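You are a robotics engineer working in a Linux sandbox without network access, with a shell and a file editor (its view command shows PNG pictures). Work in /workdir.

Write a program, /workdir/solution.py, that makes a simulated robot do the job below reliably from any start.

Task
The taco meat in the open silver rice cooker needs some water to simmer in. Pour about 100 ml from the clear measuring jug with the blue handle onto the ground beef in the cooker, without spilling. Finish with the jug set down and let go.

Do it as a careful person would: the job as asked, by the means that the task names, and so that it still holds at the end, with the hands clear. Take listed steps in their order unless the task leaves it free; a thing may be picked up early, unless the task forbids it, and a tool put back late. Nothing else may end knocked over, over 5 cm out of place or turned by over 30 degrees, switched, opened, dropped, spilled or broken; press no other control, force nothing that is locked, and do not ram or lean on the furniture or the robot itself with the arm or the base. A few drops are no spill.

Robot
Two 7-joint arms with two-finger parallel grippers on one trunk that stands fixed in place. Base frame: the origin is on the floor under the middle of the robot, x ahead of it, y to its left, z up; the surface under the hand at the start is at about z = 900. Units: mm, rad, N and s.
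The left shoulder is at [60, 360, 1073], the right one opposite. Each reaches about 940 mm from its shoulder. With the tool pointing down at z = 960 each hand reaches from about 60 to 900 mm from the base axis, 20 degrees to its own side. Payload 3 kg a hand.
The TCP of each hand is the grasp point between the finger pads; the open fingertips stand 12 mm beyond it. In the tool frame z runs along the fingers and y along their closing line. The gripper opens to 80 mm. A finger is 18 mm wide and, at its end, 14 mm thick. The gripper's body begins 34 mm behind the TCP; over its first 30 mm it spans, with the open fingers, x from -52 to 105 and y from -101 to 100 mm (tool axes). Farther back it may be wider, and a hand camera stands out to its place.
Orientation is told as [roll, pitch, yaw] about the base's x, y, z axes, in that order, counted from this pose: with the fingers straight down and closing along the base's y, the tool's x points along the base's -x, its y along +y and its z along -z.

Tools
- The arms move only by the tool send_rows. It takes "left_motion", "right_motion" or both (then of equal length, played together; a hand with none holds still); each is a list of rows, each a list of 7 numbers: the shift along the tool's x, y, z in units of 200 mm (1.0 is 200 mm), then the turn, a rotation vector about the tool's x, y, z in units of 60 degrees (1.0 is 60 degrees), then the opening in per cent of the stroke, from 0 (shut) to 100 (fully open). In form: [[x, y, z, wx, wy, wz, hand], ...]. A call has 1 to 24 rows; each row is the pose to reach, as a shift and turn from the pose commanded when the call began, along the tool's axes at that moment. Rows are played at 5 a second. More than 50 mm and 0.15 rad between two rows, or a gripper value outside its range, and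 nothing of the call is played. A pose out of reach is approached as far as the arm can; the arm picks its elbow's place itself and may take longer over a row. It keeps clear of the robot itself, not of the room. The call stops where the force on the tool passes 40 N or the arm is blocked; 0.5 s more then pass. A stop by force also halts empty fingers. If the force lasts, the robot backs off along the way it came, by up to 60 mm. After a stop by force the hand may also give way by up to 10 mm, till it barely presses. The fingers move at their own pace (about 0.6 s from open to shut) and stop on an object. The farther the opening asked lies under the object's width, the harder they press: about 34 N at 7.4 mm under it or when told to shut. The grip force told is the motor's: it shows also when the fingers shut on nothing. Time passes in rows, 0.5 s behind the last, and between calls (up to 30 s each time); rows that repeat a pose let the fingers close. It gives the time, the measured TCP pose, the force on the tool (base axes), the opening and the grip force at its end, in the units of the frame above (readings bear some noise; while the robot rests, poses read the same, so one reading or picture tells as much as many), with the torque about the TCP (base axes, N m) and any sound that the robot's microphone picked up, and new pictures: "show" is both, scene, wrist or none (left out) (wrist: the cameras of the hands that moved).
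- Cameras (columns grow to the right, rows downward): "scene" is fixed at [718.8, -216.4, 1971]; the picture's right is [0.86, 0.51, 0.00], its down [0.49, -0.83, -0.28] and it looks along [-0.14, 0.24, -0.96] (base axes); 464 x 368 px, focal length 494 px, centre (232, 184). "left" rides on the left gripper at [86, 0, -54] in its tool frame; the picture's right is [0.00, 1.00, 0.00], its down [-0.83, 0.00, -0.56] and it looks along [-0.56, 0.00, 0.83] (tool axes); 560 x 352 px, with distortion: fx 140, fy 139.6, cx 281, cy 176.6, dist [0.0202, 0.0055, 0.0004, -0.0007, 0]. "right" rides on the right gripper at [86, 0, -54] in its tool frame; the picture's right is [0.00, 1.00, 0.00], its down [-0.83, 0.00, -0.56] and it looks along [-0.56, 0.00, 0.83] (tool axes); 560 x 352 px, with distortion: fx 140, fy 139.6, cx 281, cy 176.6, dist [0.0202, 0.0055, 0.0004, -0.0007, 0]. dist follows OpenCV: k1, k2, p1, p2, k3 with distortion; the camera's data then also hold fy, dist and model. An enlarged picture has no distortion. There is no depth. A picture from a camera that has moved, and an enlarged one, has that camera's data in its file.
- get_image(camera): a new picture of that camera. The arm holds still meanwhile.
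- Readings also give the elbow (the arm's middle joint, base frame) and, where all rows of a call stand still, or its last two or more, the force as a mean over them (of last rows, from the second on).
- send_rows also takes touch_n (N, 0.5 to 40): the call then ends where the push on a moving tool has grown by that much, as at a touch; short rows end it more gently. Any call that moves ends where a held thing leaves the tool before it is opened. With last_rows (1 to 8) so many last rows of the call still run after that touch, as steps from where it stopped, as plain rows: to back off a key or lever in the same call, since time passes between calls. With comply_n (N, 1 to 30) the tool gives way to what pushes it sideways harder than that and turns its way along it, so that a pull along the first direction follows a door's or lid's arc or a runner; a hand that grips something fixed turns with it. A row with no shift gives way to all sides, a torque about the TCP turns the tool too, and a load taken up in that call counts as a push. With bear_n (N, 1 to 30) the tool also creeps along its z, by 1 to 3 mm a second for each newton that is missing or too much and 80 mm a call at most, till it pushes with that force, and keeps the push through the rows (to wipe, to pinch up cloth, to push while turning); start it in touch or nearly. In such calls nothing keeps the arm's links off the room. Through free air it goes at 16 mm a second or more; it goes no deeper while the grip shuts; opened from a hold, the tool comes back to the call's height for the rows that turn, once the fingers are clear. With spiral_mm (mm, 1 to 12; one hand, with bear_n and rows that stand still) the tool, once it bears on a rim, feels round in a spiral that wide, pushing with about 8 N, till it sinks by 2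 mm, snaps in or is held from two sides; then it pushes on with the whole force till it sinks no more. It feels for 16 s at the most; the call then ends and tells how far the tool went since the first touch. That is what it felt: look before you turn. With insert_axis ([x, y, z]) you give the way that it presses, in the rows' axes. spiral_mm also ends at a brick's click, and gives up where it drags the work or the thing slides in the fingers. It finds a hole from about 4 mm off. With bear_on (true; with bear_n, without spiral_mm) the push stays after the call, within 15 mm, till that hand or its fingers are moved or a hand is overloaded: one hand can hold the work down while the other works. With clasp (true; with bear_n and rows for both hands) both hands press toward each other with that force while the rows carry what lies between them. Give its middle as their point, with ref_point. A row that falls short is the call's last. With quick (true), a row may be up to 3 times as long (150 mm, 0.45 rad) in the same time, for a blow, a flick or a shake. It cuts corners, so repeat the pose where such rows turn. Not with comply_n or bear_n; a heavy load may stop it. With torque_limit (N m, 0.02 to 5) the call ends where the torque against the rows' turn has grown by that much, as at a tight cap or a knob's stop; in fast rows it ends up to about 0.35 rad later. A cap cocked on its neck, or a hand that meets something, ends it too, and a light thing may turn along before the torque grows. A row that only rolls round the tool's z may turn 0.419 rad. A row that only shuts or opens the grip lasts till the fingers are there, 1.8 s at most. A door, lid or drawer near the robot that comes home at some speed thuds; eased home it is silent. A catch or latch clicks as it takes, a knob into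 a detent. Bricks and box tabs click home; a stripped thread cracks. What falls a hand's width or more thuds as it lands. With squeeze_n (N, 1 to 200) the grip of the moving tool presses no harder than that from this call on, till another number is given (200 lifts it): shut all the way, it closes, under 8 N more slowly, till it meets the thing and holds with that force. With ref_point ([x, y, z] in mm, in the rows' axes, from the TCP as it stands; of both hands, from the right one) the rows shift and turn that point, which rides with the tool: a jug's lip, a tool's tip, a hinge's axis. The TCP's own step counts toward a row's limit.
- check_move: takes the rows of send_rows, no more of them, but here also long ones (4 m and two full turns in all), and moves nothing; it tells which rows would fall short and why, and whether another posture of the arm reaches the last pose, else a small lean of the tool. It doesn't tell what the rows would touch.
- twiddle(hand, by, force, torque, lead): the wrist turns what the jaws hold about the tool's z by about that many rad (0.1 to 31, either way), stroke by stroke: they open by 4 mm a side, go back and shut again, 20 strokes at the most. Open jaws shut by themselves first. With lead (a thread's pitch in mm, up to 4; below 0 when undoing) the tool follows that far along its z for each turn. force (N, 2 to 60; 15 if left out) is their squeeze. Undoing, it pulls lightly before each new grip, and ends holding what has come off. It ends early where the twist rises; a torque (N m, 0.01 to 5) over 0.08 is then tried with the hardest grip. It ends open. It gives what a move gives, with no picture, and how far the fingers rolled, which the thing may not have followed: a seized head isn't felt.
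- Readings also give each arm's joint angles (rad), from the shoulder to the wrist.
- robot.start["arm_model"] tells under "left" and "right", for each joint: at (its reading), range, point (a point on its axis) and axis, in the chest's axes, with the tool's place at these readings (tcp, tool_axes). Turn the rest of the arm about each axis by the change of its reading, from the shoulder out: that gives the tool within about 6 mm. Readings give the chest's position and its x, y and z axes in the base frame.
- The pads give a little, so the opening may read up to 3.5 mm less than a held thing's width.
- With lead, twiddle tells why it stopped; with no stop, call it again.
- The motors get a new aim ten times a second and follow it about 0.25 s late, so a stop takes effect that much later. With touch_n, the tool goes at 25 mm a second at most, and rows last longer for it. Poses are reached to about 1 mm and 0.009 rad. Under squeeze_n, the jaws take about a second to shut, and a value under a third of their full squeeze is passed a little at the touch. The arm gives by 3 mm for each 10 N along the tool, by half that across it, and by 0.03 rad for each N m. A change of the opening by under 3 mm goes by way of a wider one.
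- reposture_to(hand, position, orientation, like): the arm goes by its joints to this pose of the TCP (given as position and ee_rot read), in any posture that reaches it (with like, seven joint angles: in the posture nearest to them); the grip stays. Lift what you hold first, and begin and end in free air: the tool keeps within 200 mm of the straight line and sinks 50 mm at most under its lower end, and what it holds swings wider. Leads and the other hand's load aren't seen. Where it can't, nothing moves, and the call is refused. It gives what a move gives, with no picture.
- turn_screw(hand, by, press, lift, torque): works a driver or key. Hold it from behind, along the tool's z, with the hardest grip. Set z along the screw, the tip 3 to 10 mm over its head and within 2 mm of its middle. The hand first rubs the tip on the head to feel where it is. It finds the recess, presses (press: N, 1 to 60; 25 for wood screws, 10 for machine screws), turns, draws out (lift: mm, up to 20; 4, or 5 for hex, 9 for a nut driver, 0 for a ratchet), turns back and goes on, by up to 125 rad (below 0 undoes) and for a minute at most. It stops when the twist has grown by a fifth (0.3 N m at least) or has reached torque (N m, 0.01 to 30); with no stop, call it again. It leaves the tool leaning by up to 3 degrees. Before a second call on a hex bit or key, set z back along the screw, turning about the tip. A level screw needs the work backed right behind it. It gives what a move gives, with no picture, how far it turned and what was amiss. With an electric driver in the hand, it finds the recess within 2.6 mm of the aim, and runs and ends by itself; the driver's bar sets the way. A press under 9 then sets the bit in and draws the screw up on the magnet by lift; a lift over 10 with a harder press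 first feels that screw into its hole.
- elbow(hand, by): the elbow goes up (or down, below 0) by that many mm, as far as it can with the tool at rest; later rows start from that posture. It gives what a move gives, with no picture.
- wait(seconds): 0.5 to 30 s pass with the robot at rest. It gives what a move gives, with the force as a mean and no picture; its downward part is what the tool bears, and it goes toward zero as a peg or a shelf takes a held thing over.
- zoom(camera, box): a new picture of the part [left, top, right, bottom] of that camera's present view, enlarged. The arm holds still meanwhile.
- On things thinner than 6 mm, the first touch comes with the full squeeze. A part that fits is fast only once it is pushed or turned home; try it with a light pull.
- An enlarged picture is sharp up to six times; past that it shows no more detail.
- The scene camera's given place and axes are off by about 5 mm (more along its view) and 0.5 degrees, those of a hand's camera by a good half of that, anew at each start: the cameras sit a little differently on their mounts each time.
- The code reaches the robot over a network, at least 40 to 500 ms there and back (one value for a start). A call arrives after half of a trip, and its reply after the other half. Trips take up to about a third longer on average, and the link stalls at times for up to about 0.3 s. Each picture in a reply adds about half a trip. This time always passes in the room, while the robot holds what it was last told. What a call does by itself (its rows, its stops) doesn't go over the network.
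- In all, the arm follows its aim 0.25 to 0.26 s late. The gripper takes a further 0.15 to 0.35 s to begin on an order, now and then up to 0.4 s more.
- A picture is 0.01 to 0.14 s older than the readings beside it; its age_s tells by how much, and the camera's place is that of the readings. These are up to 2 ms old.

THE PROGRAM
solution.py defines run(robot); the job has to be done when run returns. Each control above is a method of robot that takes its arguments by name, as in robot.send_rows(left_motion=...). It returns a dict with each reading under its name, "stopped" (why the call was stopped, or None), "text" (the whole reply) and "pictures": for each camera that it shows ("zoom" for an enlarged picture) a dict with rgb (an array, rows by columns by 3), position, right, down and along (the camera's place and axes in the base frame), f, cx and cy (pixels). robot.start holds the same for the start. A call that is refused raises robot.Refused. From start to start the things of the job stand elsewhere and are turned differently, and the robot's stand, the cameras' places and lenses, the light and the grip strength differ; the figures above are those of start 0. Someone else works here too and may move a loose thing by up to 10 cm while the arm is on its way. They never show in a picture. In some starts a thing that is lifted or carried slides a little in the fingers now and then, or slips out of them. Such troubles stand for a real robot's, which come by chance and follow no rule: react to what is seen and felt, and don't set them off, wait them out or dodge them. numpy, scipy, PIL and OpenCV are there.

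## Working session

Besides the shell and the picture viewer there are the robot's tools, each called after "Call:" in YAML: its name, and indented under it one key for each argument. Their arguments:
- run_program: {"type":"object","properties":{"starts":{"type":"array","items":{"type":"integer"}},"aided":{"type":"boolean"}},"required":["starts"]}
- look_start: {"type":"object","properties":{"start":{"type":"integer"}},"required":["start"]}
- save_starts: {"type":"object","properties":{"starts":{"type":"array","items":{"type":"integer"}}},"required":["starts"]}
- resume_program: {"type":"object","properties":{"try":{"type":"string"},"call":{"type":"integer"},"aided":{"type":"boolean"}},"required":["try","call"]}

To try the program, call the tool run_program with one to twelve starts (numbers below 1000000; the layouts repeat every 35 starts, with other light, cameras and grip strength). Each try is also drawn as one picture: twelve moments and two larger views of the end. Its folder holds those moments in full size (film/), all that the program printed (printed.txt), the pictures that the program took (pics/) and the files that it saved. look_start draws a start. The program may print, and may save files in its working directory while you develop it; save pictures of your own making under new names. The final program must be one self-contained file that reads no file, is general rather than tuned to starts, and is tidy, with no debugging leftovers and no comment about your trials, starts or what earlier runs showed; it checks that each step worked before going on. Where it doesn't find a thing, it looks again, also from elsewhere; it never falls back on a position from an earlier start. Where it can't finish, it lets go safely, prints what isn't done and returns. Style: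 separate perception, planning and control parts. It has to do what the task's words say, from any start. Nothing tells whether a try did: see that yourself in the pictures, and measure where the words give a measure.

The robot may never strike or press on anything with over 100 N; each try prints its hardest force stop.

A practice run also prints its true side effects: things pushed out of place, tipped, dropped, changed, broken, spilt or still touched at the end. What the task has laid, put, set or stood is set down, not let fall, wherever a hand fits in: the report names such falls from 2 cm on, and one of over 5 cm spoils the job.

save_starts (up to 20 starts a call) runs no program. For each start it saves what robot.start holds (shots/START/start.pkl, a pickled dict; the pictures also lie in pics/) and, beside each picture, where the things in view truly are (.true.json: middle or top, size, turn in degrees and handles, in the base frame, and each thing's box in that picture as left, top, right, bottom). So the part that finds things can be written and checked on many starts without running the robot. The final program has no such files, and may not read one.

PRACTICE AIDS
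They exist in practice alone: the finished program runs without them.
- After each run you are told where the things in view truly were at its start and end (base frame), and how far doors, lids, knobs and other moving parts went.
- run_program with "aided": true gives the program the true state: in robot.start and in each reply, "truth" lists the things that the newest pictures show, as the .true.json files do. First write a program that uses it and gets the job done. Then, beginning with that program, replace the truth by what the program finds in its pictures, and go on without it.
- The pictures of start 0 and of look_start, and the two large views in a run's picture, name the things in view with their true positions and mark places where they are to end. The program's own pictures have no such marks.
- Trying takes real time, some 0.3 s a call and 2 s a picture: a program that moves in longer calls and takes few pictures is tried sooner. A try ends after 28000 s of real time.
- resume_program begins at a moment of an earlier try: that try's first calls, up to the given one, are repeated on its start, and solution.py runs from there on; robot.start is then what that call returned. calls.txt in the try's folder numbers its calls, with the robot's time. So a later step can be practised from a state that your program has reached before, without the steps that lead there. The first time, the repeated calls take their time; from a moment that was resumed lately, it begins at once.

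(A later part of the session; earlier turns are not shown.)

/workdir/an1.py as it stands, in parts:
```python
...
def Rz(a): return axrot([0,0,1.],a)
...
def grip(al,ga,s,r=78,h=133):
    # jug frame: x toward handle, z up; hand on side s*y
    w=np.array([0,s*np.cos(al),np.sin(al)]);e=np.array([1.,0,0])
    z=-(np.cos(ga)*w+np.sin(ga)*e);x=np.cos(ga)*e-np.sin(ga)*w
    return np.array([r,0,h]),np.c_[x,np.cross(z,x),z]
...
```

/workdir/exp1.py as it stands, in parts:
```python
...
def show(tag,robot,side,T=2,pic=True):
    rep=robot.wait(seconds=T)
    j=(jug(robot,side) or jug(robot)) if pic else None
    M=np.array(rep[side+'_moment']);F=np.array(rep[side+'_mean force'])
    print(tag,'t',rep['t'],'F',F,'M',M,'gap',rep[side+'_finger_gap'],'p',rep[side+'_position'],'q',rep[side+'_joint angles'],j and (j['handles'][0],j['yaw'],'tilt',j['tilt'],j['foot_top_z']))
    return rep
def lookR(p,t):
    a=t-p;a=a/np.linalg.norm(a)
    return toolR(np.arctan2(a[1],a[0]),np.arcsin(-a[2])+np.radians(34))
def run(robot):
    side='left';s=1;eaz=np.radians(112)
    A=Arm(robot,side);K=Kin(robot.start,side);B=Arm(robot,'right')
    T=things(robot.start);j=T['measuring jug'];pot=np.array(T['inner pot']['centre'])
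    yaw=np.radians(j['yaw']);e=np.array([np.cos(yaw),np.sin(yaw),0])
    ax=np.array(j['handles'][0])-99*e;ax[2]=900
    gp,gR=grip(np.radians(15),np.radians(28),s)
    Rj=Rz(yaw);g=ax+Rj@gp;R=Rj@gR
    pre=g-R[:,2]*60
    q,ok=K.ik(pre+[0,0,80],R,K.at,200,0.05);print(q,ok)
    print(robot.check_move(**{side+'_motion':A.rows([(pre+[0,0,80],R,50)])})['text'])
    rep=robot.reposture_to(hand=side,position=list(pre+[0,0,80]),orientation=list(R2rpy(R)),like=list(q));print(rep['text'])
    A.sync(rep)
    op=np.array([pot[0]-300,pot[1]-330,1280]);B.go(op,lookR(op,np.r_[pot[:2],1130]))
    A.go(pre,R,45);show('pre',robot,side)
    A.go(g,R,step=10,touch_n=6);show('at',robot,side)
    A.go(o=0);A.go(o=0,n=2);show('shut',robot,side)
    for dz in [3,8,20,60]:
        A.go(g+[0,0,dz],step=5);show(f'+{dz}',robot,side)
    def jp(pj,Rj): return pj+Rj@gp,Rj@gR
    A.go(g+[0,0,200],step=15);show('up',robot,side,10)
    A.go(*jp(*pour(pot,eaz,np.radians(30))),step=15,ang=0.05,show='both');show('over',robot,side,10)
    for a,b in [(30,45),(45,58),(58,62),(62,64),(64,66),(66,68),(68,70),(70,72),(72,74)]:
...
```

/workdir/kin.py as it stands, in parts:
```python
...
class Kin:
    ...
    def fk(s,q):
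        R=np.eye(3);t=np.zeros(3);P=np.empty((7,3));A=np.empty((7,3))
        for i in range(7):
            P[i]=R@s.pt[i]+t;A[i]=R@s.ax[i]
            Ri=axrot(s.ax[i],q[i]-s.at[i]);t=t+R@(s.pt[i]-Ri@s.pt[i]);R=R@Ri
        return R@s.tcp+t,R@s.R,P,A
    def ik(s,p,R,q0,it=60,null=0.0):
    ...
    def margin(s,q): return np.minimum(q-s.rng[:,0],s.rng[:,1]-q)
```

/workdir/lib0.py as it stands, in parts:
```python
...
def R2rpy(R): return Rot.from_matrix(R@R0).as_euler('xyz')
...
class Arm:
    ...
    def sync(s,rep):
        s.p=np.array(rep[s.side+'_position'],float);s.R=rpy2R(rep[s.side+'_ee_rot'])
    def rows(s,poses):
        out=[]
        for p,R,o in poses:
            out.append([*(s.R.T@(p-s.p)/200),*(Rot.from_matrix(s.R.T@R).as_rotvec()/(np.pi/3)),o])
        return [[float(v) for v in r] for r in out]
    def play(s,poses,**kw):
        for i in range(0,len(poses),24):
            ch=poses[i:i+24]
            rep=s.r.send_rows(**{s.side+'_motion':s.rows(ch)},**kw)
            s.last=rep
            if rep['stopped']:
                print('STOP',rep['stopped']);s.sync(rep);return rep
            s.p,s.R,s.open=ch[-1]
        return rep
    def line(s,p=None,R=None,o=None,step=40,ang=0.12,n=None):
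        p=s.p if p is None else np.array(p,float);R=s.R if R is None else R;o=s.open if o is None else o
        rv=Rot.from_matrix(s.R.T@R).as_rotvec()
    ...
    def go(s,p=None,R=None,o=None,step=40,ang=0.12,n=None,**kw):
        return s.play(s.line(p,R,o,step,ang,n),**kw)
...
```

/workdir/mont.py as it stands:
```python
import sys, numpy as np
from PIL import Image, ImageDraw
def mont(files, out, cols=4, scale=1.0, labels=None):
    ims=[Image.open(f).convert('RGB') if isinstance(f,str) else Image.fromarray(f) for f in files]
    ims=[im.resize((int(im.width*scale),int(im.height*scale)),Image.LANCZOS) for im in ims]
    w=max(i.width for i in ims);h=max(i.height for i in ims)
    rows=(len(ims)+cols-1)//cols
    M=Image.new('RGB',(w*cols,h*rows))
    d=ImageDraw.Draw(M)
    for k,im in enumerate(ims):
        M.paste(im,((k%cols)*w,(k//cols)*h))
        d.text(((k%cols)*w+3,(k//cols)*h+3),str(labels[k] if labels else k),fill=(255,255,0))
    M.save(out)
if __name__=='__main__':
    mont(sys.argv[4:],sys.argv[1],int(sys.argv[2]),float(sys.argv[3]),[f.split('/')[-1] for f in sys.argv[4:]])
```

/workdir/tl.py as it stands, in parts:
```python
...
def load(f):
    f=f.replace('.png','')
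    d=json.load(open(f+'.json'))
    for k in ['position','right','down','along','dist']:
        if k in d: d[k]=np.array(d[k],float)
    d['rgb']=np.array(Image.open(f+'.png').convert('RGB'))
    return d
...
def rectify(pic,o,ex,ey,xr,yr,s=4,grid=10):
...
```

```bash
cd /workdir; cut -c1-260 runs/008_start13/printed.txt | head -48
```

```text
[ 1.50464657 -0.78930962 -1.3011793   2.85028579 -0.25091752 -0.57183075
 -2.0681297 ] True
every row is in reach
t: 4.2
left_position: [522.3, 199.8, 1126.2]
left_ee_rot: [1.342, -0.122, -2.274]
left_wrist_force: [0.0, 0.8, 0.0]
left_moment: [-0.02, 0.01, -0.01]
left_finger_gap: 80.0
left_gripper_force: 0.1
left_joint angles: [1.506, -0.794, -1.307, 2.85, -0.257, -0.572, -2.07]
left_elbow: [125.6, 578.2, 1310.3]
right_position: [489.5, -165.1, 1300.3]
right_ee_rot: [0.0, -0.003, 0.0]
right_wrist_force: [-1.3, 0.0, -0.1]
right_moment: [0.0, 0.0, 0.03]
right_finger_gap: 79.7
right_gripper_force: 0.0
right_joint angles: [0.323, -0.241, 0.086, 1.744, 0.019, 1.634, 0.408]
right_elbow: [61.4, -352.4, 1399.8]
chest position: [-0.2, 0.2, 1072.8]
chest axes: [[1.0, -0.0001, 0.0001], [0.0001, 1.0, -0.0001], [-0.0001, 0.0001, 1.0]]
pre t 10.3 F [ 0.08  0.06 -0.03] M [-0.01 -0.02  0.  ] gap 36.1 p [523.1, 199.6, 1120.5] q [1.569, -0.922, -1.288, 2.859, -0.003, -0.571, -2.347] ([571.0, 181.0, 988.0], 77.0, 'tilt', 0, [900.0, 1045.0])
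at t 14.2 F [-0.03  0.08 -0.22] M [-0.03  0.   -0.02] gap 36.1 p [528.7, 193.8, 1118.4] q [1.611, -0.93, -1.297, 2.838, 0.047, -0.574, -2.391] ([571.0, 181.0, 988.0], 77.0, 'tilt', 0, [900.0, 1045.0])
shut t 18.9 F [ 0.06 -0.05  0.13] M [ 0.02 -0.02 -0.02] gap 0.0 p [528.8, 193.8, 1118.4] q [1.611, -0.93, -1.297, 2.838, 0.047, -0.574, -2.391] ([571.0, 181.0, 988.0], 77.0, 'tilt', 0, [900.0, 1045.0])
+3 t 22.5 F [-0.06  0.05 -0.02] M [0.01 0.   0.01] gap 0.0 p [528.8, 194.3, 1121.0] q [1.602, -0.927, -1.286, 2.838, 0.051, -0.567, -2.386] ([571.0, 181.0, 988.0], 77.0, 'tilt', 0, [900.0, 1045.0])
+8 t 26.0 F [ 0.06  0.02 -0.12] M [0.01 0.   0.01] gap 0.0 p [528.8, 194.6, 1126.7] q [1.587, -0.92, -1.264, 2.834, 0.058, -0.553, -2.375] ([571.0, 181.0, 988.0], 77.0, 'tilt', 0, [900.0, 1045.0])
+20 t 30.0 F [-0.11  0.05 -0.19] M [0.01 0.02 0.02] gap 0.0 p [528.2, 195.2, 1138.1] q [1.548, -0.908, -1.213, 2.829, 0.072, -0.522, -2.356] ([571.0, 181.0, 988.0], 77.0, 'tilt', 0, [900.0, 1045.0])
+60 t 35.0 F [-0.02 -0.13 -0.11] M [ 0.01 -0.03 -0.02] gap 0.0 p [528.3, 193.7, 1179.2] q [1.436, -0.867, -1.054, 2.794, 0.119, -0.422, -2.288] ([571.0, 181.0, 988.0], 77.0, 'tilt', 0, [900.0, 1045.0])
up t 48.3 F [-0.07 -0.03  0.03] M [ 0.    0.   -0.02] gap 0.0 p [528.6, 193.2, 1319.0] q [1.126, -0.801, -0.66, 2.58, 0.183, -0.066, -2.091] ([571.0, 181.0, 988.0], 77.0, 'tilt', 0, [900.0, 1045.0])
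over t 63.0 F [-0.02 -0.06  0.  ] M [-0.04  0.01  0.  ] gap 0.0 p [733.8, 189.3, 1353.0] q [0.031, -0.005, 0.209, 1.778, -0.773, 0.368, -1.087] ([571.0, 181.0, 988.0], 77.0, 'tilt', 0, [900.0, 1045.0])
th45 t 69.4 F [-0.02  0.01  0.01] M [-0.02  0.01  0.01] gap 0.0 p [740.0, 168.9, 1361.3] q [0.084, 0.061, 0.253, 1.625, -0.826, 0.641, -1.265] None
th45 t 80.0 F [ 0.   -0.02  0.08] M [ 0.02  0.01 -0.02] gap 0.0 p [740.0, 168.9, 1361.3] q [0.084, 0.061, 0.253, 1.625, -0.826, 0.641, -1.265] ([571.0, 181.0, 988.0], 77.0, 'tilt', 0, [900.0, 1045.0])
th58 t 86.3 F [-0.06  0.04 -0.05] M [ 0.02  0.02 -0.01] gap 0.0 p [748.6, 148.0, 1342.7] q [0.141, 0.148, 0.281, 1.52, -0.929, 0.831, -1.367] None
th58 t 96.9 F [ 0.   -0.03 -0.02] M [ 0.02 -0.02  0.03] gap 0.0 p [748.6, 148.0, 1342.7] q [0.141, 0.148, 0.281, 1.52, -0.929, 0.831, -1.367] ([571.0, 181.0, 988.0], 77.0, 'tilt', 0, [900.0, 1045.0])
th62 t 103.3 F [-0.14 -0.1   0.09] M [-0.01  0.02 -0.01] gap 0.0 p [750.1, 139.8, 1339.9] q [0.164, 0.178, 0.288, 1.482, -0.962, 0.89, -1.4] None
th62 t 113.9 F [-0.02  0.02 -0.07] M [-0.01  0.02 -0.02] gap 0.0 p [750.1, 139.8, 1339.9] q [0.164, 0.178, 0.288, 1.482, -0.962, 0.89, -1.4] ([571.0, 181.0, 988.0], 77.0, 'tilt', 0, [900.0, 1045.0])
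th64 t 120.3 F [-0.1   0.18  0.07] M [-0.01  0.05 -0.02] gap 0.0 p [752.4, 136.4, 1338.6] q [0.176, 0.199, 0.29, 1.454, -0.972, 0.927, -1.426] None
th64 t 130.9 F [0.02 0.07 0.  ] M [-0.03  0.   -0.04] gap 0.0 p [752.4, 136.4, 1338.7] q [0.176, 0.199, 0.29, 1.454, -0.972, 0.927, -1.426] ([571.0, 181.0, 988.0], 77.0, 'tilt', 0, [900.0, 1045.0])
th66 t 137.2 F [-0.05 -0.12 -0.03] M [ 0.01  0.   -0.01] gap 0.0 p [754.8, 132.1, 1335.2] q [0.126, 0.225, 0.37, 1.431, -1.021, 0.965, -1.429] None
th66 t 147.8 F [ 0.03 -0.03 -0.06] M [-0.03  0.02  0.01] gap 0.0 p [754.8, 132.1, 1335.2] q [0.126, 0.225, 0.37, 1.431, -1.021, 0.965, -1.429] ([571.0, 181.0, 988.0], 77.0, 'tilt', 0, [900.0, 1045.0])
th68 t 154.2 F [0.02 0.06 0.1 ] M [ 0.05 -0.03  0.02] gap 0.0 p [755.9, 129.1, 1332.7] q [0.14, 0.241, 0.372, 1.412, -1.035, 0.995, -1.452] None
th68 t 164.8 F [-0.02 -0.02  0.01] M [ 0.   -0.04  0.  ] gap 0.0 p [755.9, 129.1, 1332.7] q [0.14, 0.241, 0.372, 1.412, -1.035, 0.995, -1.452] ([571.0, 181.0, 988.0], 77.0, 'tilt', 0, [900.0, 1045.0])
th70 t 171.2 F [ 0.   -0.04  0.03] M [ 0.03 -0.03  0.02] gap 0.0 p [757.1, 125.2, 1331.8] q [0.155, 0.262, 0.374, 1.382, -1.047, 1.033, -1.477] None
th70 t 181.8 F [ 0.06 -0.03  0.04] M [-0.02  0.    0.01] gap 0.0 p [757.1, 125.2, 1331.8] q [0.155, 0.262, 0.374, 1.382, -1.047, 1.033, -1.477] ([571.0, 181.0, 988.0], 77.0, 'tilt', 0, [900.0, 1045.0])
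th72 t 188.2 F [ 0.05  0.21 -0.09] M [-0.01 -0.01  0.  ] gap 0.0 p [758.7, 120.9, 1329.7] q [0.173, 0.283, 0.374, 1.356, -1.065, 1.066, -1.499] None
th72 t 198.8 F [ 0.04 -0.07  0.06] M [ 0.03 -0.02 -0.02] gap 0.0 p [758.7, 120.9, 1329.7] q [0.173, 0.283, 0.374, 1.356, -1.065, 1.066, -1.499] ([571.0, 181.0, 988.0], 77.0, 'tilt', 0, [900.0, 1045.0])
th74 t 205.1 F [ 0.06  0.04 -0.02] M [-0.01  0.   -0.02] gap 0.0 p [759.9, 116.4, 1327.7] q [0.192, 0.304, 0.372, 1.333, -1.089, 1.098, -1.515] None
```

```bash
cd /workdir; cat > an2.py <<'E'
import pickle, numpy as np, sys
from kin import *
from an1 import Rz,Ry,grip,st
np.set_printoptions(precision=2,suppress=True,linewidth=200)
def postures(K,p,R,n=24,seed=0):
    rng=np.random.default_rng(seed);out=[]
    for i in range(n):
        q0=np.array([rng.uniform(-1,1.2),rng.uniform(-.6,.6),rng.uniform(-.8,.8),rng.uniform(1.2,2.6),rng.uniform(-2,2),rng.uniform(0,2),rng.uniform(-3,1.8)])
        q,ok=K.ik(p,R,q0,40)
        if ok: out.append(q)
    return out
def low(K,q):
    p,R,P,A=K.fk(q)
    return min(P[5][2]-60,P[5][2]-abs(A[5][2])*85-50,P[3][2]-100)-900,P[3]
if __name__=='__main__':
  K=Kin(st,'left')
  for al in [15,25]:
   for s in [-1,1]:
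    gp,gR=grip(np.radians(al),np.radians(28),s)
    for xy in [(400,100),(400,-100),(480,0),(550,100),(550,-100)]:
        row=[]
        for yaw in range(0,360,20):
            Rj=Rz(np.radians(yaw));p=np.r_[xy,900]+Rj@gp;R=Rj@gR
            best=-1
            for q in postures(K,p,R,10):
                c,el=low(K,q)
                if c>20 and el[2]>1250: best=max(best,K.margin(q).min())
            row.append('%d:%s'%(yaw,'%.2f'%best if best>0 else '-'))
        print(al,s,xy,' '.join(row))
E
time python3 an2.py
```

```text
15 -1 (400, 100) 0:0.82 20:0.69 40:0.73 60:0.92 80:1.06 100:0.78 120:0.48 140:0.20 160:- 180:- 200:- 220:0.17 240:0.29 260:0.51 280:0.78 300:1.05 320:1.18 340:0.99
15 -1 (400, -100) 0:- 20:- 40:- 60:- 80:1.21 100:0.94 120:0.63 140:0.43 160:0.38 180:- 200:0.38 220:0.66 240:0.88 260:1.12 280:1.04 300:- 320:- 340:-
15 -1 (480, 0) 0:- 20:- 40:- 60:- 80:1.06 100:1.12 120:0.76 140:0.49 160:0.34 180:0.25 200:- 220:0.52 240:0.67 260:0.92 280:1.15 300:1.05 320:- 340:-
15 -1 (550, 100) 0:- 20:- 40:- 60:- 80:- 100:1.16 120:0.99 140:0.66 160:0.42 180:0.34 200:- 220:0.22 240:0.56 260:0.76 280:1.03 300:1.13 320:- 340:-
15 -1 (550, -100) 0:- 20:- 40:- 60:- 80:- 100:1.09 120:1.11 140:0.82 160:0.71 180:0.17 200:0.06 220:0.66 240:1.09 260:1.00 280:- 300:- 320:- 340:-
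15 1 (400, 100) 0:- 20:0.11 40:- 60:- 80:- 100:- 120:- 140:0.11 160:0.39 180:0.71 200:0.93 220:0.87 240:0.68 260:0.34 280:0.05 300:- 320:- 340:-
15 1 (400, -100) 0:- 20:- 40:- 60:- 80:0.00 100:0.39 120:0.48 140:0.74 160:1.02 180:0.93 200:- 220:- 240:- 260:- 280:- 300:- 320:- 340:0.02
15 1 (480, 0) 0:- 20:- 40:- 60:- 80:- 100:0.28 120:0.35 140:0.50 160:0.80 180:1.02 200:0.95 220:- 240:- 260:- 280:- 300:- 320:- 340:0.03
15 1 (550, 100) 0:- 20:0.06 40:- 60:- 80:- 100:- 120:0.34 140:0.39 160:0.60 180:0.93 200:1.07 220:- 240:- 260:- 280:- 300:- 320:- 340:-
15 1 (550, -100) 0:- 20:- 40:- 60:- 80:- 100:0.39 120:0.74 140:0.90 160:1.20 180:0.99 200:- 220:- 240:- 260:- 280:- 300:- 320:- 340:-
25 -1 (400, 100) 0:0.93 20:0.84 40:0.88 60:1.05 80:1.03 100:0.72 120:0.44 140:0.18 160:- 180:0.06 200:0.12 220:0.21 240:0.31 260:0.53 280:0.79 300:1.06 320:1.19 340:1.08
25 -1 (400, -100) 0:- 20:- 40:- 60:1.04 80:1.25 100:0.90 120:0.61 140:0.44 160:0.44 180:0.20 200:0.55 220:0.69 240:0.91 260:1.00 280:1.01 300:- 320:- 340:-
25 -1 (480, 0) 0:- 20:- 40:- 60:- 80:1.18 100:1.06 120:0.73 140:0.48 160:0.36 180:0.36 200:0.11 220:0.57 240:0.70 260:0.94 280:1.05 300:1.05 320:- 340:-
25 -1 (550, 100) 0:- 20:- 40:- 60:- 80:0.98 100:1.25 120:0.95 140:0.63 160:0.42 180:0.39 200:0.11 220:0.39 240:0.60 260:0.78 280:1.02 300:1.05 320:1.00 340:-
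25 -1 (550, -100) 0:- 20:- 40:- 60:- 80:- 100:1.17 120:1.08 140:0.82 160:0.74 180:0.21 200:0.23 220:0.87 240:0.89 260:0.84 280:- 300:- 320:- 340:-
25 1 (400, 100) 0:- 20:0.15 40:- 60:- 80:- 100:0.06 120:- 140:0.09 160:0.35 180:0.64 200:0.89 220:0.92 240:0.77 260:0.52 280:- 300:- 320:- 340:-
25 1 (400, -100) 0:0.09 20:0.02 40:- 60:- 80:- 100:0.44 120:0.48 140:0.71 160:0.97 180:0.88 200:- 220:- 240:- 260:- 280:- 300:- 320:- 340:0.17
25 1 (480, 0) 0:0.09 20:0.04 40:0.32 60:0.07 80:- 100:0.37 120:0.37 140:0.49 160:0.75 180:0.96 200:0.90 220:- 240:- 260:- 280:- 300:- 320:- 340:0.15
25 1 (550, 100) 0:0.11 20:0.06 40:0.37 60:- 80:- 100:- 120:0.39 140:0.40 160:0.58 180:0.88 200:0.99 220:0.97 240:- 260:- 280:- 300:- 320:- 340:-
25 1 (550, -100) 0:0.27 20:0.23 40:0.11 60:- 80:- 100:0.48 120:0.76 140:0.89 160:1.15 180:1.08 200:- 220:- 240:- 260:- 280:- 300:- 320:- 340:-
real	0m17.037s
user	0m17.106s
sys	0m0.052s
```

```bash
cd /workdir; python3 - <<'E'
s=open('lib0.py').read()
s=s.replace("""            s.p,s.R,s.open=ch[-1]
""","""            s.p,s.R,s.open=ch[-1]
            err=np.linalg.norm(np.array(rep[s.side+'_position'])-s.p)
            if err>6: print('SHORT',err,rep['text'][:300]);raise SystemExit
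""")
open('lib0.py','w').write(s)
s=open('exp1.py').read()
s=s.replace("eaz=np.radians(112)","eaz=np.radians(103)")
s=s.replace("""    q,ok=K.ik(pre+[0,0,80],R,K.at,200,0.05);print(q,ok)
    print(robot.check_move(**{side+'_motion':A.rows([(pre+[0,0,80],R,50)])})['text'])
    rep=robot.reposture_to(hand=side,position=list(pre+[0,0,80]),orientation=list(R2rpy(R)),like=list(q));print(rep['text'])
    A.sync(rep)
    op=np.array([pot[0]-300,pot[1]-330,1280]);B.go(op,lookR(op,np.r_[pot[:2],1130]))
""","""    op=np.array([450,-400,1450]);B.go(op,lookR(op,np.r_[pot[:2],1130]))
    A.go(pre+[0,0,120],R);show('high',robot,side)
""")
open('exp1.py','w').write(s)
E
cat lib0.py kin.py exp1.py > solution.py
```

```text
(no output)
```

Call:
run_program:
  starts: [21]
  aided: true

```text
start 21: the program ran to its end; ended at 270 s after 106 calls; force stops 0; side effects: none; picture: runs/009_start21/film.png
truly, at the start (base frame, mm): measuring jug middle [451.0, 95.0, 973.0], turned 166.0 degrees; inner pot middle [825.0, 68.0, 998.0], turned -124.0 degrees; lid release button middle [735.0, 130.0, 1028.0], slid to -0.0 (shut 0.0, open 4.0)
truly, at the end (base frame, mm): measuring jug middle [447.0, 92.0, 973.0], turned 164.0 degrees; inner pot middle [825.0, 68.0, 998.0], turned -124.0 degrees; lid release button middle [735.0, 130.0, 1028.0], slid to -0.0 (shut 0.0, open 4.0); cook button middle [760.0, -21.0, 963.0], slid to -0.0 (shut 0.0, open 2.0); black air fryer plug middle [590.0, -538.0, 1062.0], turned -180.0 degrees
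truly, parts that move: lid release button slides from 0 (shut) to 4 (open) mm: -0 at the start, -0 to -0 on the way, -0 at the end; orange air fryer timer dial turns from 0 (shut) to 240 (open) degrees: 0 at the start, 0 to 0 on the way, 0 at the end; orange air fryer heat dial turns from 0 (shut) to 240 (open) degrees: 0 at the start, 0 to 0 on the way, 0 at the end; rice cooker lid turns from 0 (shut) to 91 (open) degrees: 91 at the start, 91 to 91 on the way, 91 at the end; spice cupboard door turns from 0 (shut) to 90 (open) degrees: 0 at the start, 0 to 0 on the way, 0 at the end; cook button slides from 0 (shut) to 2 (open) mm: -0 at the start, -0 to -0 on the way, -0 at the end
48, -1.428] ([794.0, 201.0, 1259.0], 100.0, 'tilt', 71, [1080.0, 1285.0])
th68 t 158.6 F [ 0.07 -0.09 -2.65] M [-0.15 -0.02  0.04] gap 13.6 p [805.4, 148.4, 1250.5] q [0.082, 0.328, 0.305, 1.499, -1.094, 0.681, -1.443] None
th68 t 169.1 F [-0.03  0.02 -2.45] M [-0.12 -0.03 -0.02] gap 13.6 p [805.4, 148.4, 1250.5] q [0.082, 0.328, 0.305, 1.499, -1.094, 0.681, -1.443] ([795.0, 196.0, 1259.0], 99.0, 'tilt', 73, [1081.0, 1284.0])
th70 t 175.1 F [-0.05 -0.02 -2.39] M [-0.12 -0.02  0.  ] gap 13.6 p [807.0, 144.8, 1247.7] q [0.094, 0.34, 0.304, 1.484, -1.108, 0.705, -1.456] None
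th70 t 185.7 F [ 0.06 -0.06 -2.43] M [-0.1  -0.05  0.  ] gap 13.6 p [807.0, 144.8, 1247.7] q [0.094, 0.34, 0.304, 1.484, -1.108, 0.705, -1.456] ([796.0, 192.0, 1258.0], 98.0, 'tilt', 74, [1081.0, 1282.0])
th72 t 191.7 F [-0.11 -0.11 -2.38] M [-0.13 -0.04 -0.02] gap 13.6 p [807.5, 140.9, 1245.9] q [0.11, 0.353, 0.302, 1.468, -1.124, 0.735, -1.473] None
th72 t 202.3 F [-0.02 -0.04 -2.27] M [-0.11 -0.02  0.02] gap 13.5 p [807.5, 140.9, 1246.0] q [0.11, 0.353, 0.302, 1.468, -1.124, 0.735, -1.473] ([797.0, 188.0, 1257.0], 96.0, 'tilt', 76, [1082.0, 1280.0])
th74 t 208.3 F [-0.14  0.02 -2.11] M [-0.08 -0.03  0.01] gap 13.5 p [807.9, 137.2, 1243.5] q [0.126, 0.365, 0.3, 1.454, -1.138, 0.768, -1.494] None
th74 t 218.8 F [ 0.05  0.01 -2.05] M [-0.1  -0.01 -0.02] gap 13.5 p [807.9, 137.2, 1243.5] q [0.126, 0.365, 0.3, 1.454, -1.138, 0.768, -1.494] ([798.0, 184.0, 1257.0], 94.0, 'tilt', 79, [1083.0, 1278.0])
back t 243.3 F [ 0.05 -0.01 -1.97] M [-0.01  0.02 -0.01] gap 13.5 p [792.8, 210.9, 1269.7] q [-0.126, 0.204, 0.283, 1.752, -0.796, 0.096, -1.192] ([783.0, 254.0, 1247.0], 101.0, 'tilt', 35, [1084.0, 1298.0])
up t 252.8 F [-0.08 -0.16 -2.02] M [ 0.04  0.09 -0.02] gap 13.5 p [398.6, 107.0, 1231.2] q [0.241, -0.435, 0.773, 2.299, -1.002, 1.567, 0.522] ([373.0, 114.0, 1189.0], 164.0, 'tilt', 6, [1086.0, 1249.0])
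low t 259.3 F [-0.02 -0.05 -2.04] M [0.04 0.1  0.  ] gap 13.5 p [399.2, 108.0, 1046.3] q [0.176, -0.045, 0.934, 2.44, -1.126, 1.607, 1.009] ([373.0, 115.0, 1004.0], 164.0, 'tilt', 6, [900.0, 1064.0])
down t 263.5 F [-0.24  0.25  0.85] M [-0.08 -0.16  0.  ] gap 13.5 p [399.0, 108.0, 1032.8] q [0.178, 0.005, 0.935, 2.44, -1.15, 1.627, 1.059] ([376.0, 113.0, 989.0], 164.0, 'tilt', 0, [900.0, 1046.0])
out t 269.3 F [ 0.05 -0.02  0.11] M [0.02 0.01 0.01] gap 36.3 p [357.9, 64.9, 1045.3] q [0.26, 0.072, 0.997, 2.347, -1.072, 1.766, 1.065] ([375.0, 113.0, 988.0], 164.0, 'tilt', 0, [900.0, 1045.0])
```

```bash
cd /workdir; cut -c1-250 runs/009_start21/printed.txt | head -28
```

```text
STOP stopped in row 9 (right hand): the arm was blocked (forearm on something outside); the commanded pose is now the measured one
high t 8.2 F [-0.12  0.05 -0.06] M [ 0.01 -0.03  0.01] gap 80.1 p [359.1, 65.0, 1167.5] q [0.236, -0.279, 0.953, 2.288, -0.962, 1.688, 0.719] ([378.0, 113.0, 988.0], 166.0, 'tilt', 0, [900.0, 1045.0])
pre t 12.2 F [0.22 0.13 0.04] M [-0.02  0.03  0.  ] gap 36.1 p [359.9, 65.0, 1046.5] q [0.208, 0.079, 1.049, 2.346, -1.082, 1.773, 1.07] ([378.0, 113.0, 988.0], 166.0, 'tilt', 0, [900.0, 1045.0])
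at t 17.7 F [0.31 0.03 0.11] M [0.03 0.01 0.  ] gap 36.1 p [399.3, 110.0, 1032.5] q [0.134, -0.009, 0.974, 2.449, -1.145, 1.611, 1.051] ([378.0, 113.0, 988.0], 166.0, 'tilt', 0, [900.0, 1045.0])
shut t 22.5 F [ 0.04  0.04 -0.14] M [-0.06 -0.26 -0.03] gap 14.5 p [399.6, 109.7, 1032.6] q [0.134, -0.003, 0.976, 2.447, -1.148, 1.616, 1.056] ([378.0, 114.0, 990.0], 166.0, 'tilt', 1, [900.0, 1047.0])
+3 t 25.9 F [ 0.51 -0.18 -1.43] M [-0.06 -0.11 -0.01] gap 14.1 p [398.9, 109.5, 1035.7] q [0.134, -0.017, 0.974, 2.447, -1.14, 1.611, 1.044] ([376.0, 115.0, 993.0], 166.0, 'tilt', 2, [899.0, 1051.0])
+8 t 29.3 F [ 0.53 -0.22 -1.66] M [-0.03 -0.09 -0.02] gap 13.9 p [398.7, 109.1, 1040.4] q [0.136, -0.035, 0.974, 2.447, -1.133, 1.606, 1.028] ([374.0, 115.0, 998.0], 165.0, 'tilt', 4, [898.0, 1057.0])
+20 t 33.2 F [ 0.13 -0.05 -4.54] M [ 0.02  0.27 -0.05] gap 13.6 p [398.4, 107.6, 1052.0] q [0.14, -0.072, 0.969, 2.442, -1.114, 1.595, 0.993] ([372.0, 114.0, 1010.0], 165.0, 'tilt', 6, [904.0, 1069.0])
+60 t 38.0 F [-0.09  0.18 -4.4 ] M [0.04 0.26 0.  ] gap 13.6 p [398.1, 107.6, 1092.5] q [0.159, -0.204, 0.93, 2.433, -1.059, 1.553, 0.873] ([372.0, 114.0, 1051.0], 165.0, 'tilt', 6, [945.0, 1110.0])
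up t 51.2 F [ 0.03  0.03 -4.5 ] M [ 0.06  0.28 -0.01] gap 13.6 p [398.2, 109.5, 1232.6] q [0.222, -0.454, 0.782, 2.307, -0.993, 1.55, 0.515] ([372.0, 116.0, 1191.0], 165.0, 'tilt', 7, [1085.0, 1250.0])
over t 69.4 F [ 0.01  0.03 -4.45] M [ 0.05  0.02 -0.01] gap 13.9 p [791.4, 210.9, 1269.2] q [-0.134, 0.201, 0.29, 1.756, -0.812, 0.094, -1.171] ([781.0, 254.0, 1247.0], 102.0, 'tilt', 36, [1082.0, 1298.0])
th45 t 75.6 F [-0.05  0.01 -4.66] M [-0.03  0.01 -0.01] gap 13.9 p [797.4, 192.4, 1276.5] q [-0.082, 0.223, 0.318, 1.651, -0.866, 0.34, -1.332] None
th45 t 86.2 F [ 0.01 -0.07 -4.53] M [-0.05 -0.05 -0.03] gap 13.9 p [797.4, 192.4, 1276.5] q [-0.082, 0.223, 0.318, 1.651, -0.866, 0.34, -1.332] ([786.0, 239.0, 1266.0], 101.0, 'tilt', 51, [1088.0, 1308.0])
th58 t 92.2 F [ 0.02 -0.03 -4.18] M [-0.1   0.01  0.01] gap 13.8 p [801.0, 170.2, 1258.9] q [0.005, 0.271, 0.307, 1.581, -1.011, 0.522, -1.374] None
th58 t 102.8 F [-0.06  0.05 -3.77] M [-0.07 -0.01  0.02] gap 13.8 p [801.0, 170.2, 1258.9] q [0.005, 0.271, 0.307, 1.581, -1.011, 0.522, -1.374] ([790.0, 218.0, 1259.0], 101.0, 'tilt', 63, [1078.0, 1292.0])
th62 t 108.8 F [-0.03 -0.12 -3.4 ] M [-0.16 -0.05  0.  ] gap 13.8 p [802.3, 161.8, 1255.0] q [0.033, 0.29, 0.307, 1.553, -1.044, 0.585, -1.4] None
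th62 t 119.4 F [-0.06  0.03 -3.12] M [-0.12 -0.04 -0.01] gap 13.8 p [802.2, 161.8, 1255.0] q [0.033, 0.29, 0.307, 1.553, -1.044, 0.585, -1.4] ([791.0, 210.0, 1259.0], 100.0, 'tilt', 67, [1078.0, 1289.0])
th64 t 125.4 F [ 0.06  0.02 -2.99] M [-0.12 -0.06  0.02] gap 13.8 p [803.9, 157.1, 1253.8] q [0.049, 0.304, 0.307, 1.532, -1.059, 0.618, -1.415] None
th64 t 135.9 F [ 0.02  0.05 -2.87] M [-0.12 -0.06  0.04] gap 13.8 p [803.9, 157.1, 1253.8] q [0.049, 0.304, 0.307, 1.532, -1.059, 0.618, -1.415] ([793.0, 205.0, 1259.0], 100.0, 'tilt', 69, [1079.0, 1287.0])
th66 t 142.0 F [-0.07  0.08 -2.78] M [-0.16 -0.04  0.05] gap 13.6 p [804.9, 153.4, 1251.6] q [0.065, 0.316, 0.305, 1.517, -1.079, 0.648, -1.428] None
th66 t 152.5 F [-0.04 -0.12 -2.69] M [-0.13 -0.03  0.  ] gap 13.6 p [804.9, 153.4, 1251.7] q [0.065, 0.316, 0.305, 1.517, -1.079, 0.648, -1.428] ([794.0, 201.0, 1259.0], 100.0, 'tilt', 71, [1080.0, 1285.0])
th68 t 158.6 F [ 0.07 -0.09 -2.65] M [-0.15 -0.02  0.04] gap 13.6 p [805.4, 148.4, 1250.5] q [0.082, 0.328, 0.305, 1.499, -1.094, 0.681, -1.443] None
th68 t 169.1 F [-0.03  0.02 -2.45] M [-0.12 -0.03 -0.02] gap 13.6 p [805.4, 148.4, 1250.5] q [0.082, 0.328, 0.305, 1.499, -1.094, 0.681, -1.443] ([795.0, 196.0, 1259.0], 99.0, 'tilt', 73, [1081.0, 1284.0])
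th70 t 175.1 F [-0.05 -0.02 -2.39] M [-0.12 -0.02  0.  ] gap 13.6 p [807.0, 144.8, 1247.7] q [0.094, 0.34, 0.304, 1.484, -1.108, 0.705, -1.456] None
th70 t 185.7 F [ 0.06 -0.06 -2.43] M [-0.1  -0.05  0.  ] gap 13.6 p [807.0, 144.8, 1247.7] q [0.094, 0.34, 0.304, 1.484, -1.108, 0.705, -1.456] ([796.0, 192.0, 1258.0], 98.0, 'tilt', 74, [1081.0, 1282.0])
th72 t 191.7 F [-0.11 -0.11 -2.38] M [-0.13 -0.04 -0.02] gap 13.6 p [807.5, 140.9, 1245.9] q [0.11, 0.353, 0.302, 1.468, -1.124, 0.735, -1.473] None
th72 t 202.3 F [-0.02 -0.04 -2.27] M [-0.11 -0.02  0.02] gap 13.5 p [807.5, 140.9, 1246.0] q [0.11, 0.353, 0.302, 1.468, -1.124, 0.735, -1.473] ([797.0, 188.0, 1257.0], 96.0, 'tilt', 76, [1082.0, 1280.0])
th74 t 208.3 F [-0.14  0.02 -2.11] M [-0.08 -0.03  0.01] gap 13.5 p [807.9, 137.2, 1243.5] q [0.126, 0.365, 0.3, 1.454, -1.138, 0.768, -1.494] None
```

```bash
cd /workdir; python3 - <<'E'
import glob, numpy as np
from PIL import Image
from mont import mont
P='runs/009_start21/pics/'
z=sorted(glob.glob(P+'*zoom.png'));l=sorted(glob.glob(P+'*left.png'));s=sorted(glob.glob(P+'*scene.png'))
print(z,l,s,sep='\n')
sel=[z[1],z[2],z[3],l[2],l[3],l[4],l[7],l[9],l[15],s[1],s[4],z[-1]]
mont([np.array(Image.open(f))[::-1,::-1].copy() if f in z[:-1] else f for f in sel],'v/b.png',3,1.15,[f[-14:] for f in sel])
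E
```

```text
['runs/009_start21/pics/045_zoom.png', 'runs/009_start21/pics/052_zoom.png', 'runs/009_start21/pics/059_zoom.png', 'runs/009_start21/pics/066_zoom.png', 'runs/009_start21/pics/073_zoom.png', 'runs/009_start21/pics/080_zoom.png', 'runs/009_start21/pics/087_zoom.png', 'runs/009_start21/pics/094_zoom.png', 'runs/009_start21/pics/101_zoom.png', 'runs/009_start21/pics/126_zoom.png']
['runs/009_start21/pics/000_left.png', 'runs/009_start21/pics/005_left.png', 'runs/009_start21/pics/009_left.png', 'runs/009_start21/pics/013_left.png', 'runs/009_start21/pics/017_left.png', 'runs/009_start21/pics/021_left.png', 'runs/009_start21/pics/025_left.png', 'runs/009_start21/pics/028_left.png', 'runs/009_start21/pics/032_left.png', 'runs/009_start21/pics/037_left.png', 'runs/009_start21/pics/038_left.png', 'runs/009_start21/pics/039_left.png', 'runs/009_start21/pics/042_left.png', 'runs/009_start21/pics/043_left.png', 'runs/009_start21/pics/049_left.png', 'runs/009_start21/pics/050_left.png', 'runs/009_start21/pics/056_left.png', 'runs/009_start21/pics/057_left.png', 'runs/009_start21/pics/063_left.png', 'runs/009_start21/pics/064_left.png', 'runs/009_start21/pics/070_left.png', 'runs/009_start21/pics/071_left.png', 'runs/009_start21/pics/077_left.png', 'runs/009_start21/pics/078_left.png', 'runs/009_start21/pics/084_left.png', 'runs/009_start21/pics/085_left.png', 'runs/009_start21/pics/091_left.png', 'runs/009_start21/pics/092_left.png', 'runs/009_start21/pics/098_left.png', 'runs/009_start21/pics/099_left.png', 'runs/009_start21/pics/105_left.png', 'runs/009_start21/pics/106_left.png', 'runs/009_start21/pics/109_left.png', 'runs/009_start21/pics/113_left.png', 'runs/009_start21/pics/117_left.png', 'runs/009_start21/pics/120_left.png', 'runs/009_start21/pics/124_left.png',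 'runs/009_start21/pics/125_left.png']
['runs/009_start21/pics/000_scene.png', 'runs/009_start21/pics/038_scene.png', 'runs/009_start21/pics/039_scene.png', 'runs/009_start21/pics/043_scene.png', 'runs/009_start21/pics/050_scene.png', 'runs/009_start21/pics/057_scene.png', 'runs/009_start21/pics/064_scene.png', 'runs/009_start21/pics/071_scene.png', 'runs/009_start21/pics/078_scene.png', 'runs/009_start21/pics/085_scene.png', 'runs/009_start21/pics/092_scene.png', 'runs/009_start21/pics/099_scene.png', 'runs/009_start21/pics/106_scene.png']
```

View /workdir/v/b.png

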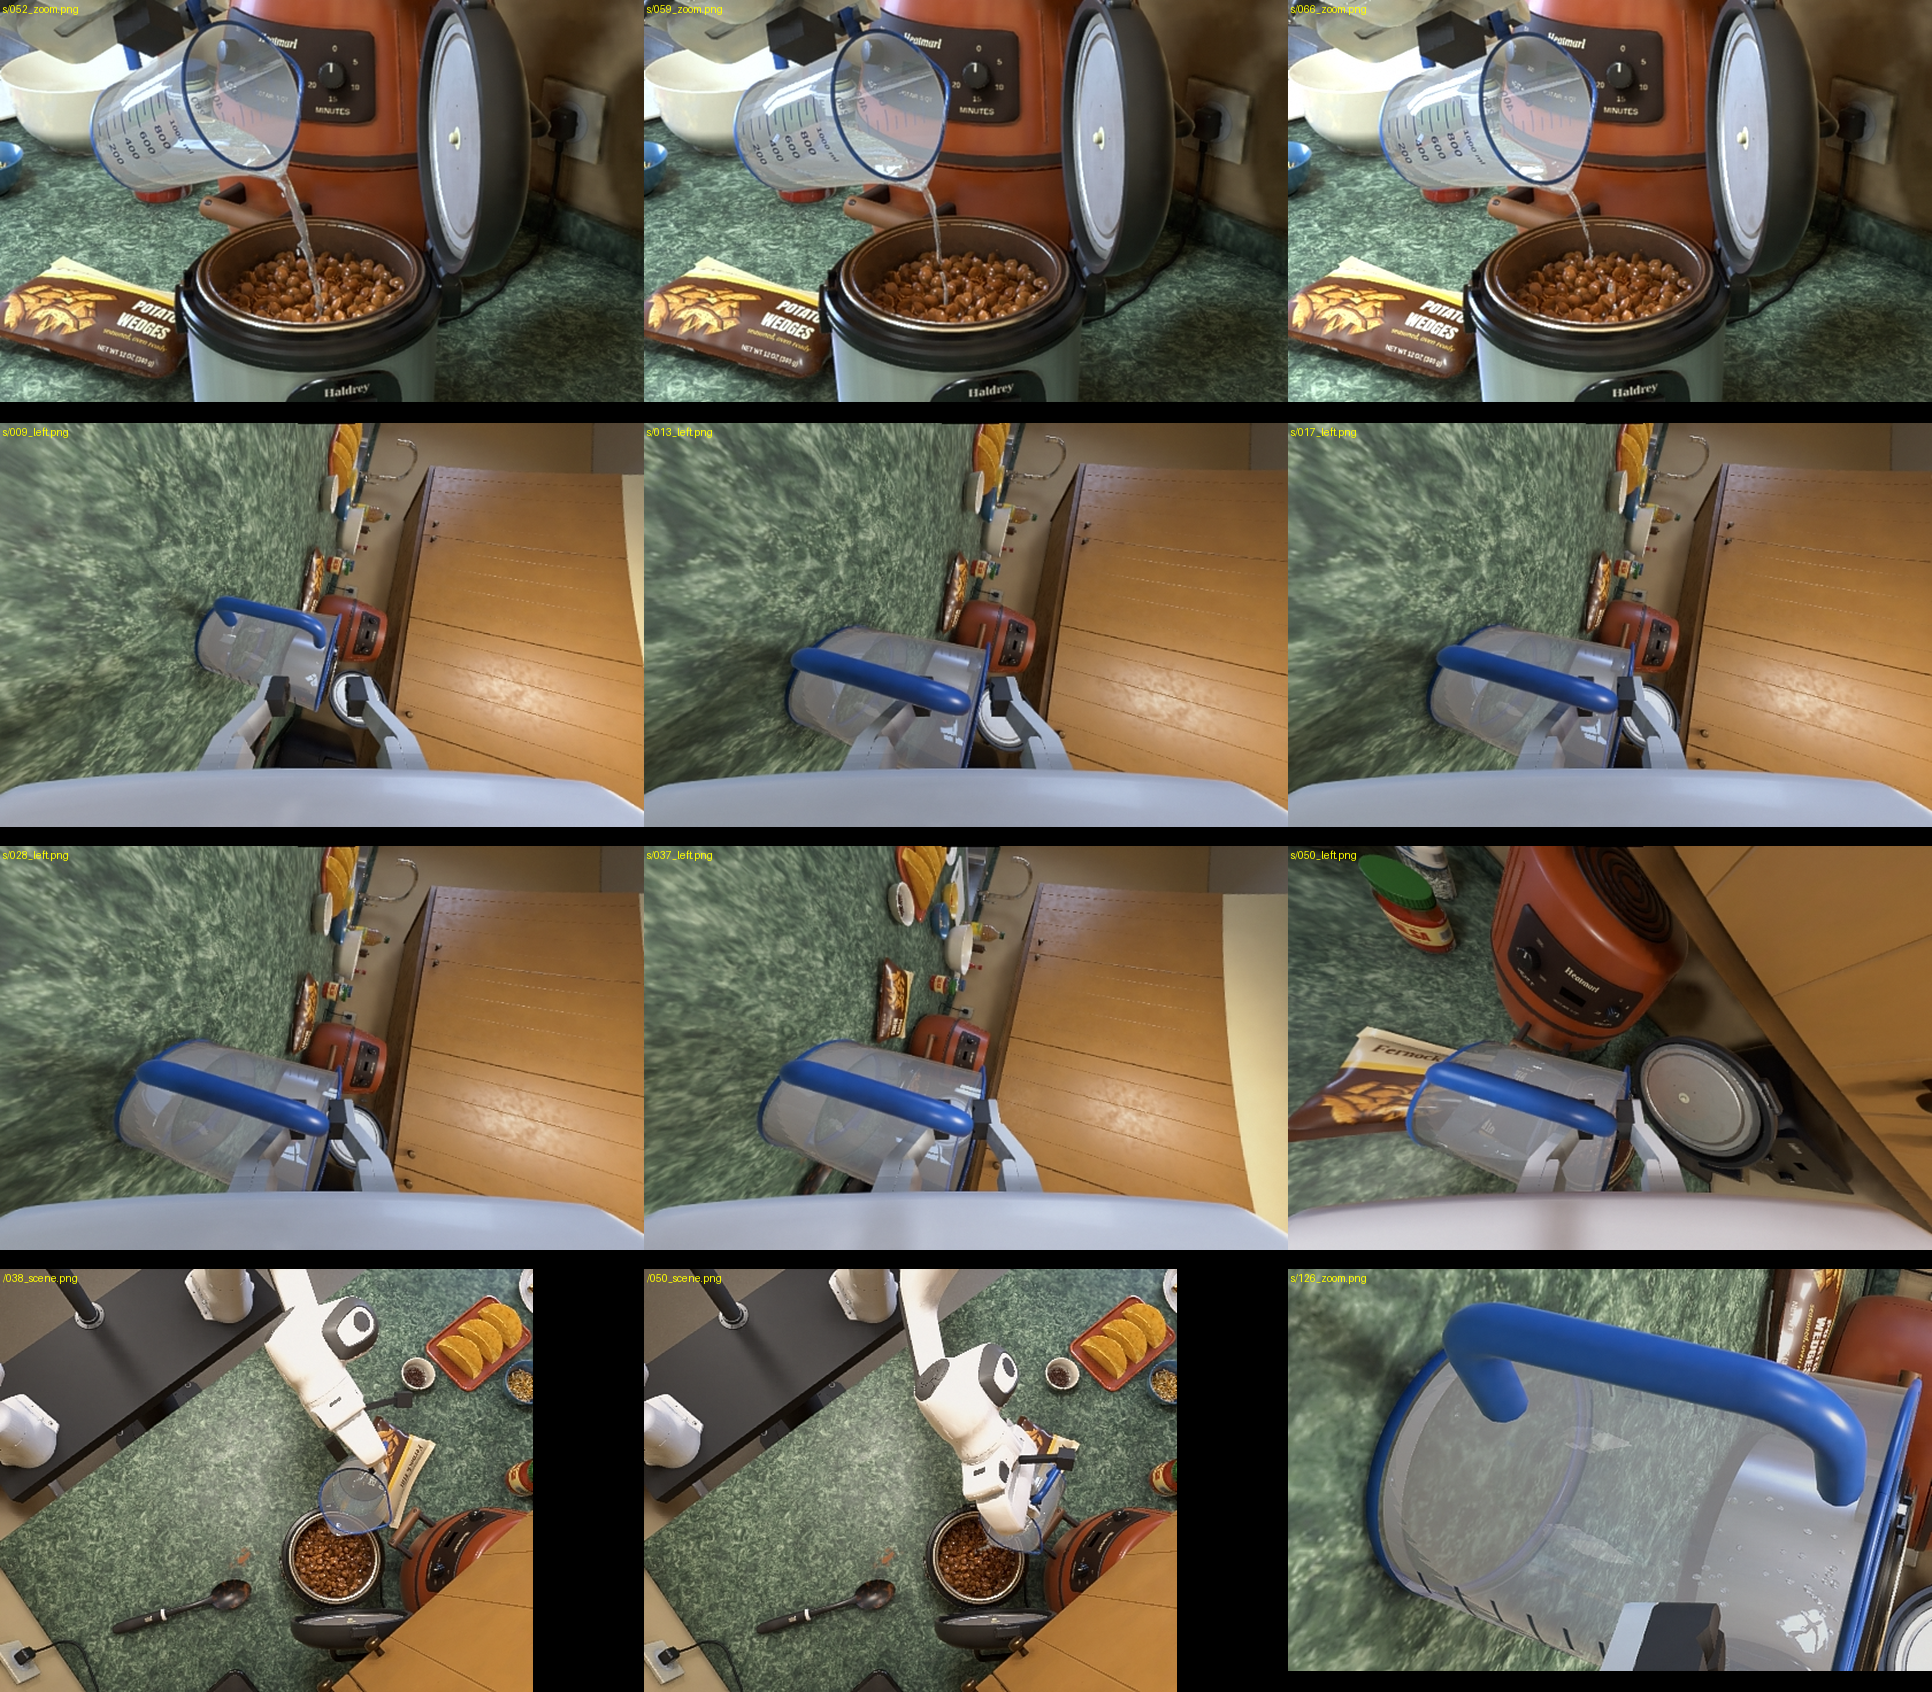

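```bash
cd /workdir; cat > an3.py <<'E'
from tl import *
from mont import mont
import pickle
def truth(s):
    th={}
    for c in ['scene','left','right']:
        for t in json.load(open(f'shots/{s}/pics/000_{c}.true.json'))['things']: th.setdefault(t['name'],t)
    return th
def blue(rgb):
    a=np.log(rgb.astype(np.float32)+12)
    return a[...,2]-0.5*(a[...,0]+a[...,1])
if __name__=='__main__':
    ims=[];ims2=[]
    for s in [0,6,9,14,26,31,33,34]:
        d=pickle.load(open(f'shots/{s}/start.pkl','rb'));T=truth(s)
        for c in ['scene','left','right']:
            p=d['pictures'][c];j=T['measuring jug']['centre']
            im=rectify(p,[j[0],j[1],1044],np.array([0,-1.,0]),np.array([1.,0,0]),(-150,150),(-150,150),0.75,0)
            b=blue(im);b=np.clip((b+0.3)*200,0,255).astype(np.uint8)
            ims.append(np.hstack([im,np.dstack([b]*3)]))
            j=T['inner pot']['centre']
            ims2.append(rectify(p,[j[0],j[1],1059],np.array([0,-1.,0]),np.array([1.,0,0]),(-150,150),(-150,150),1,0))
    mont(ims,'v/a.png',4,1.0);mont(ims2,'v/b.png',6,1.0)
E
python3 an3.py
```

```text
(no output)
```

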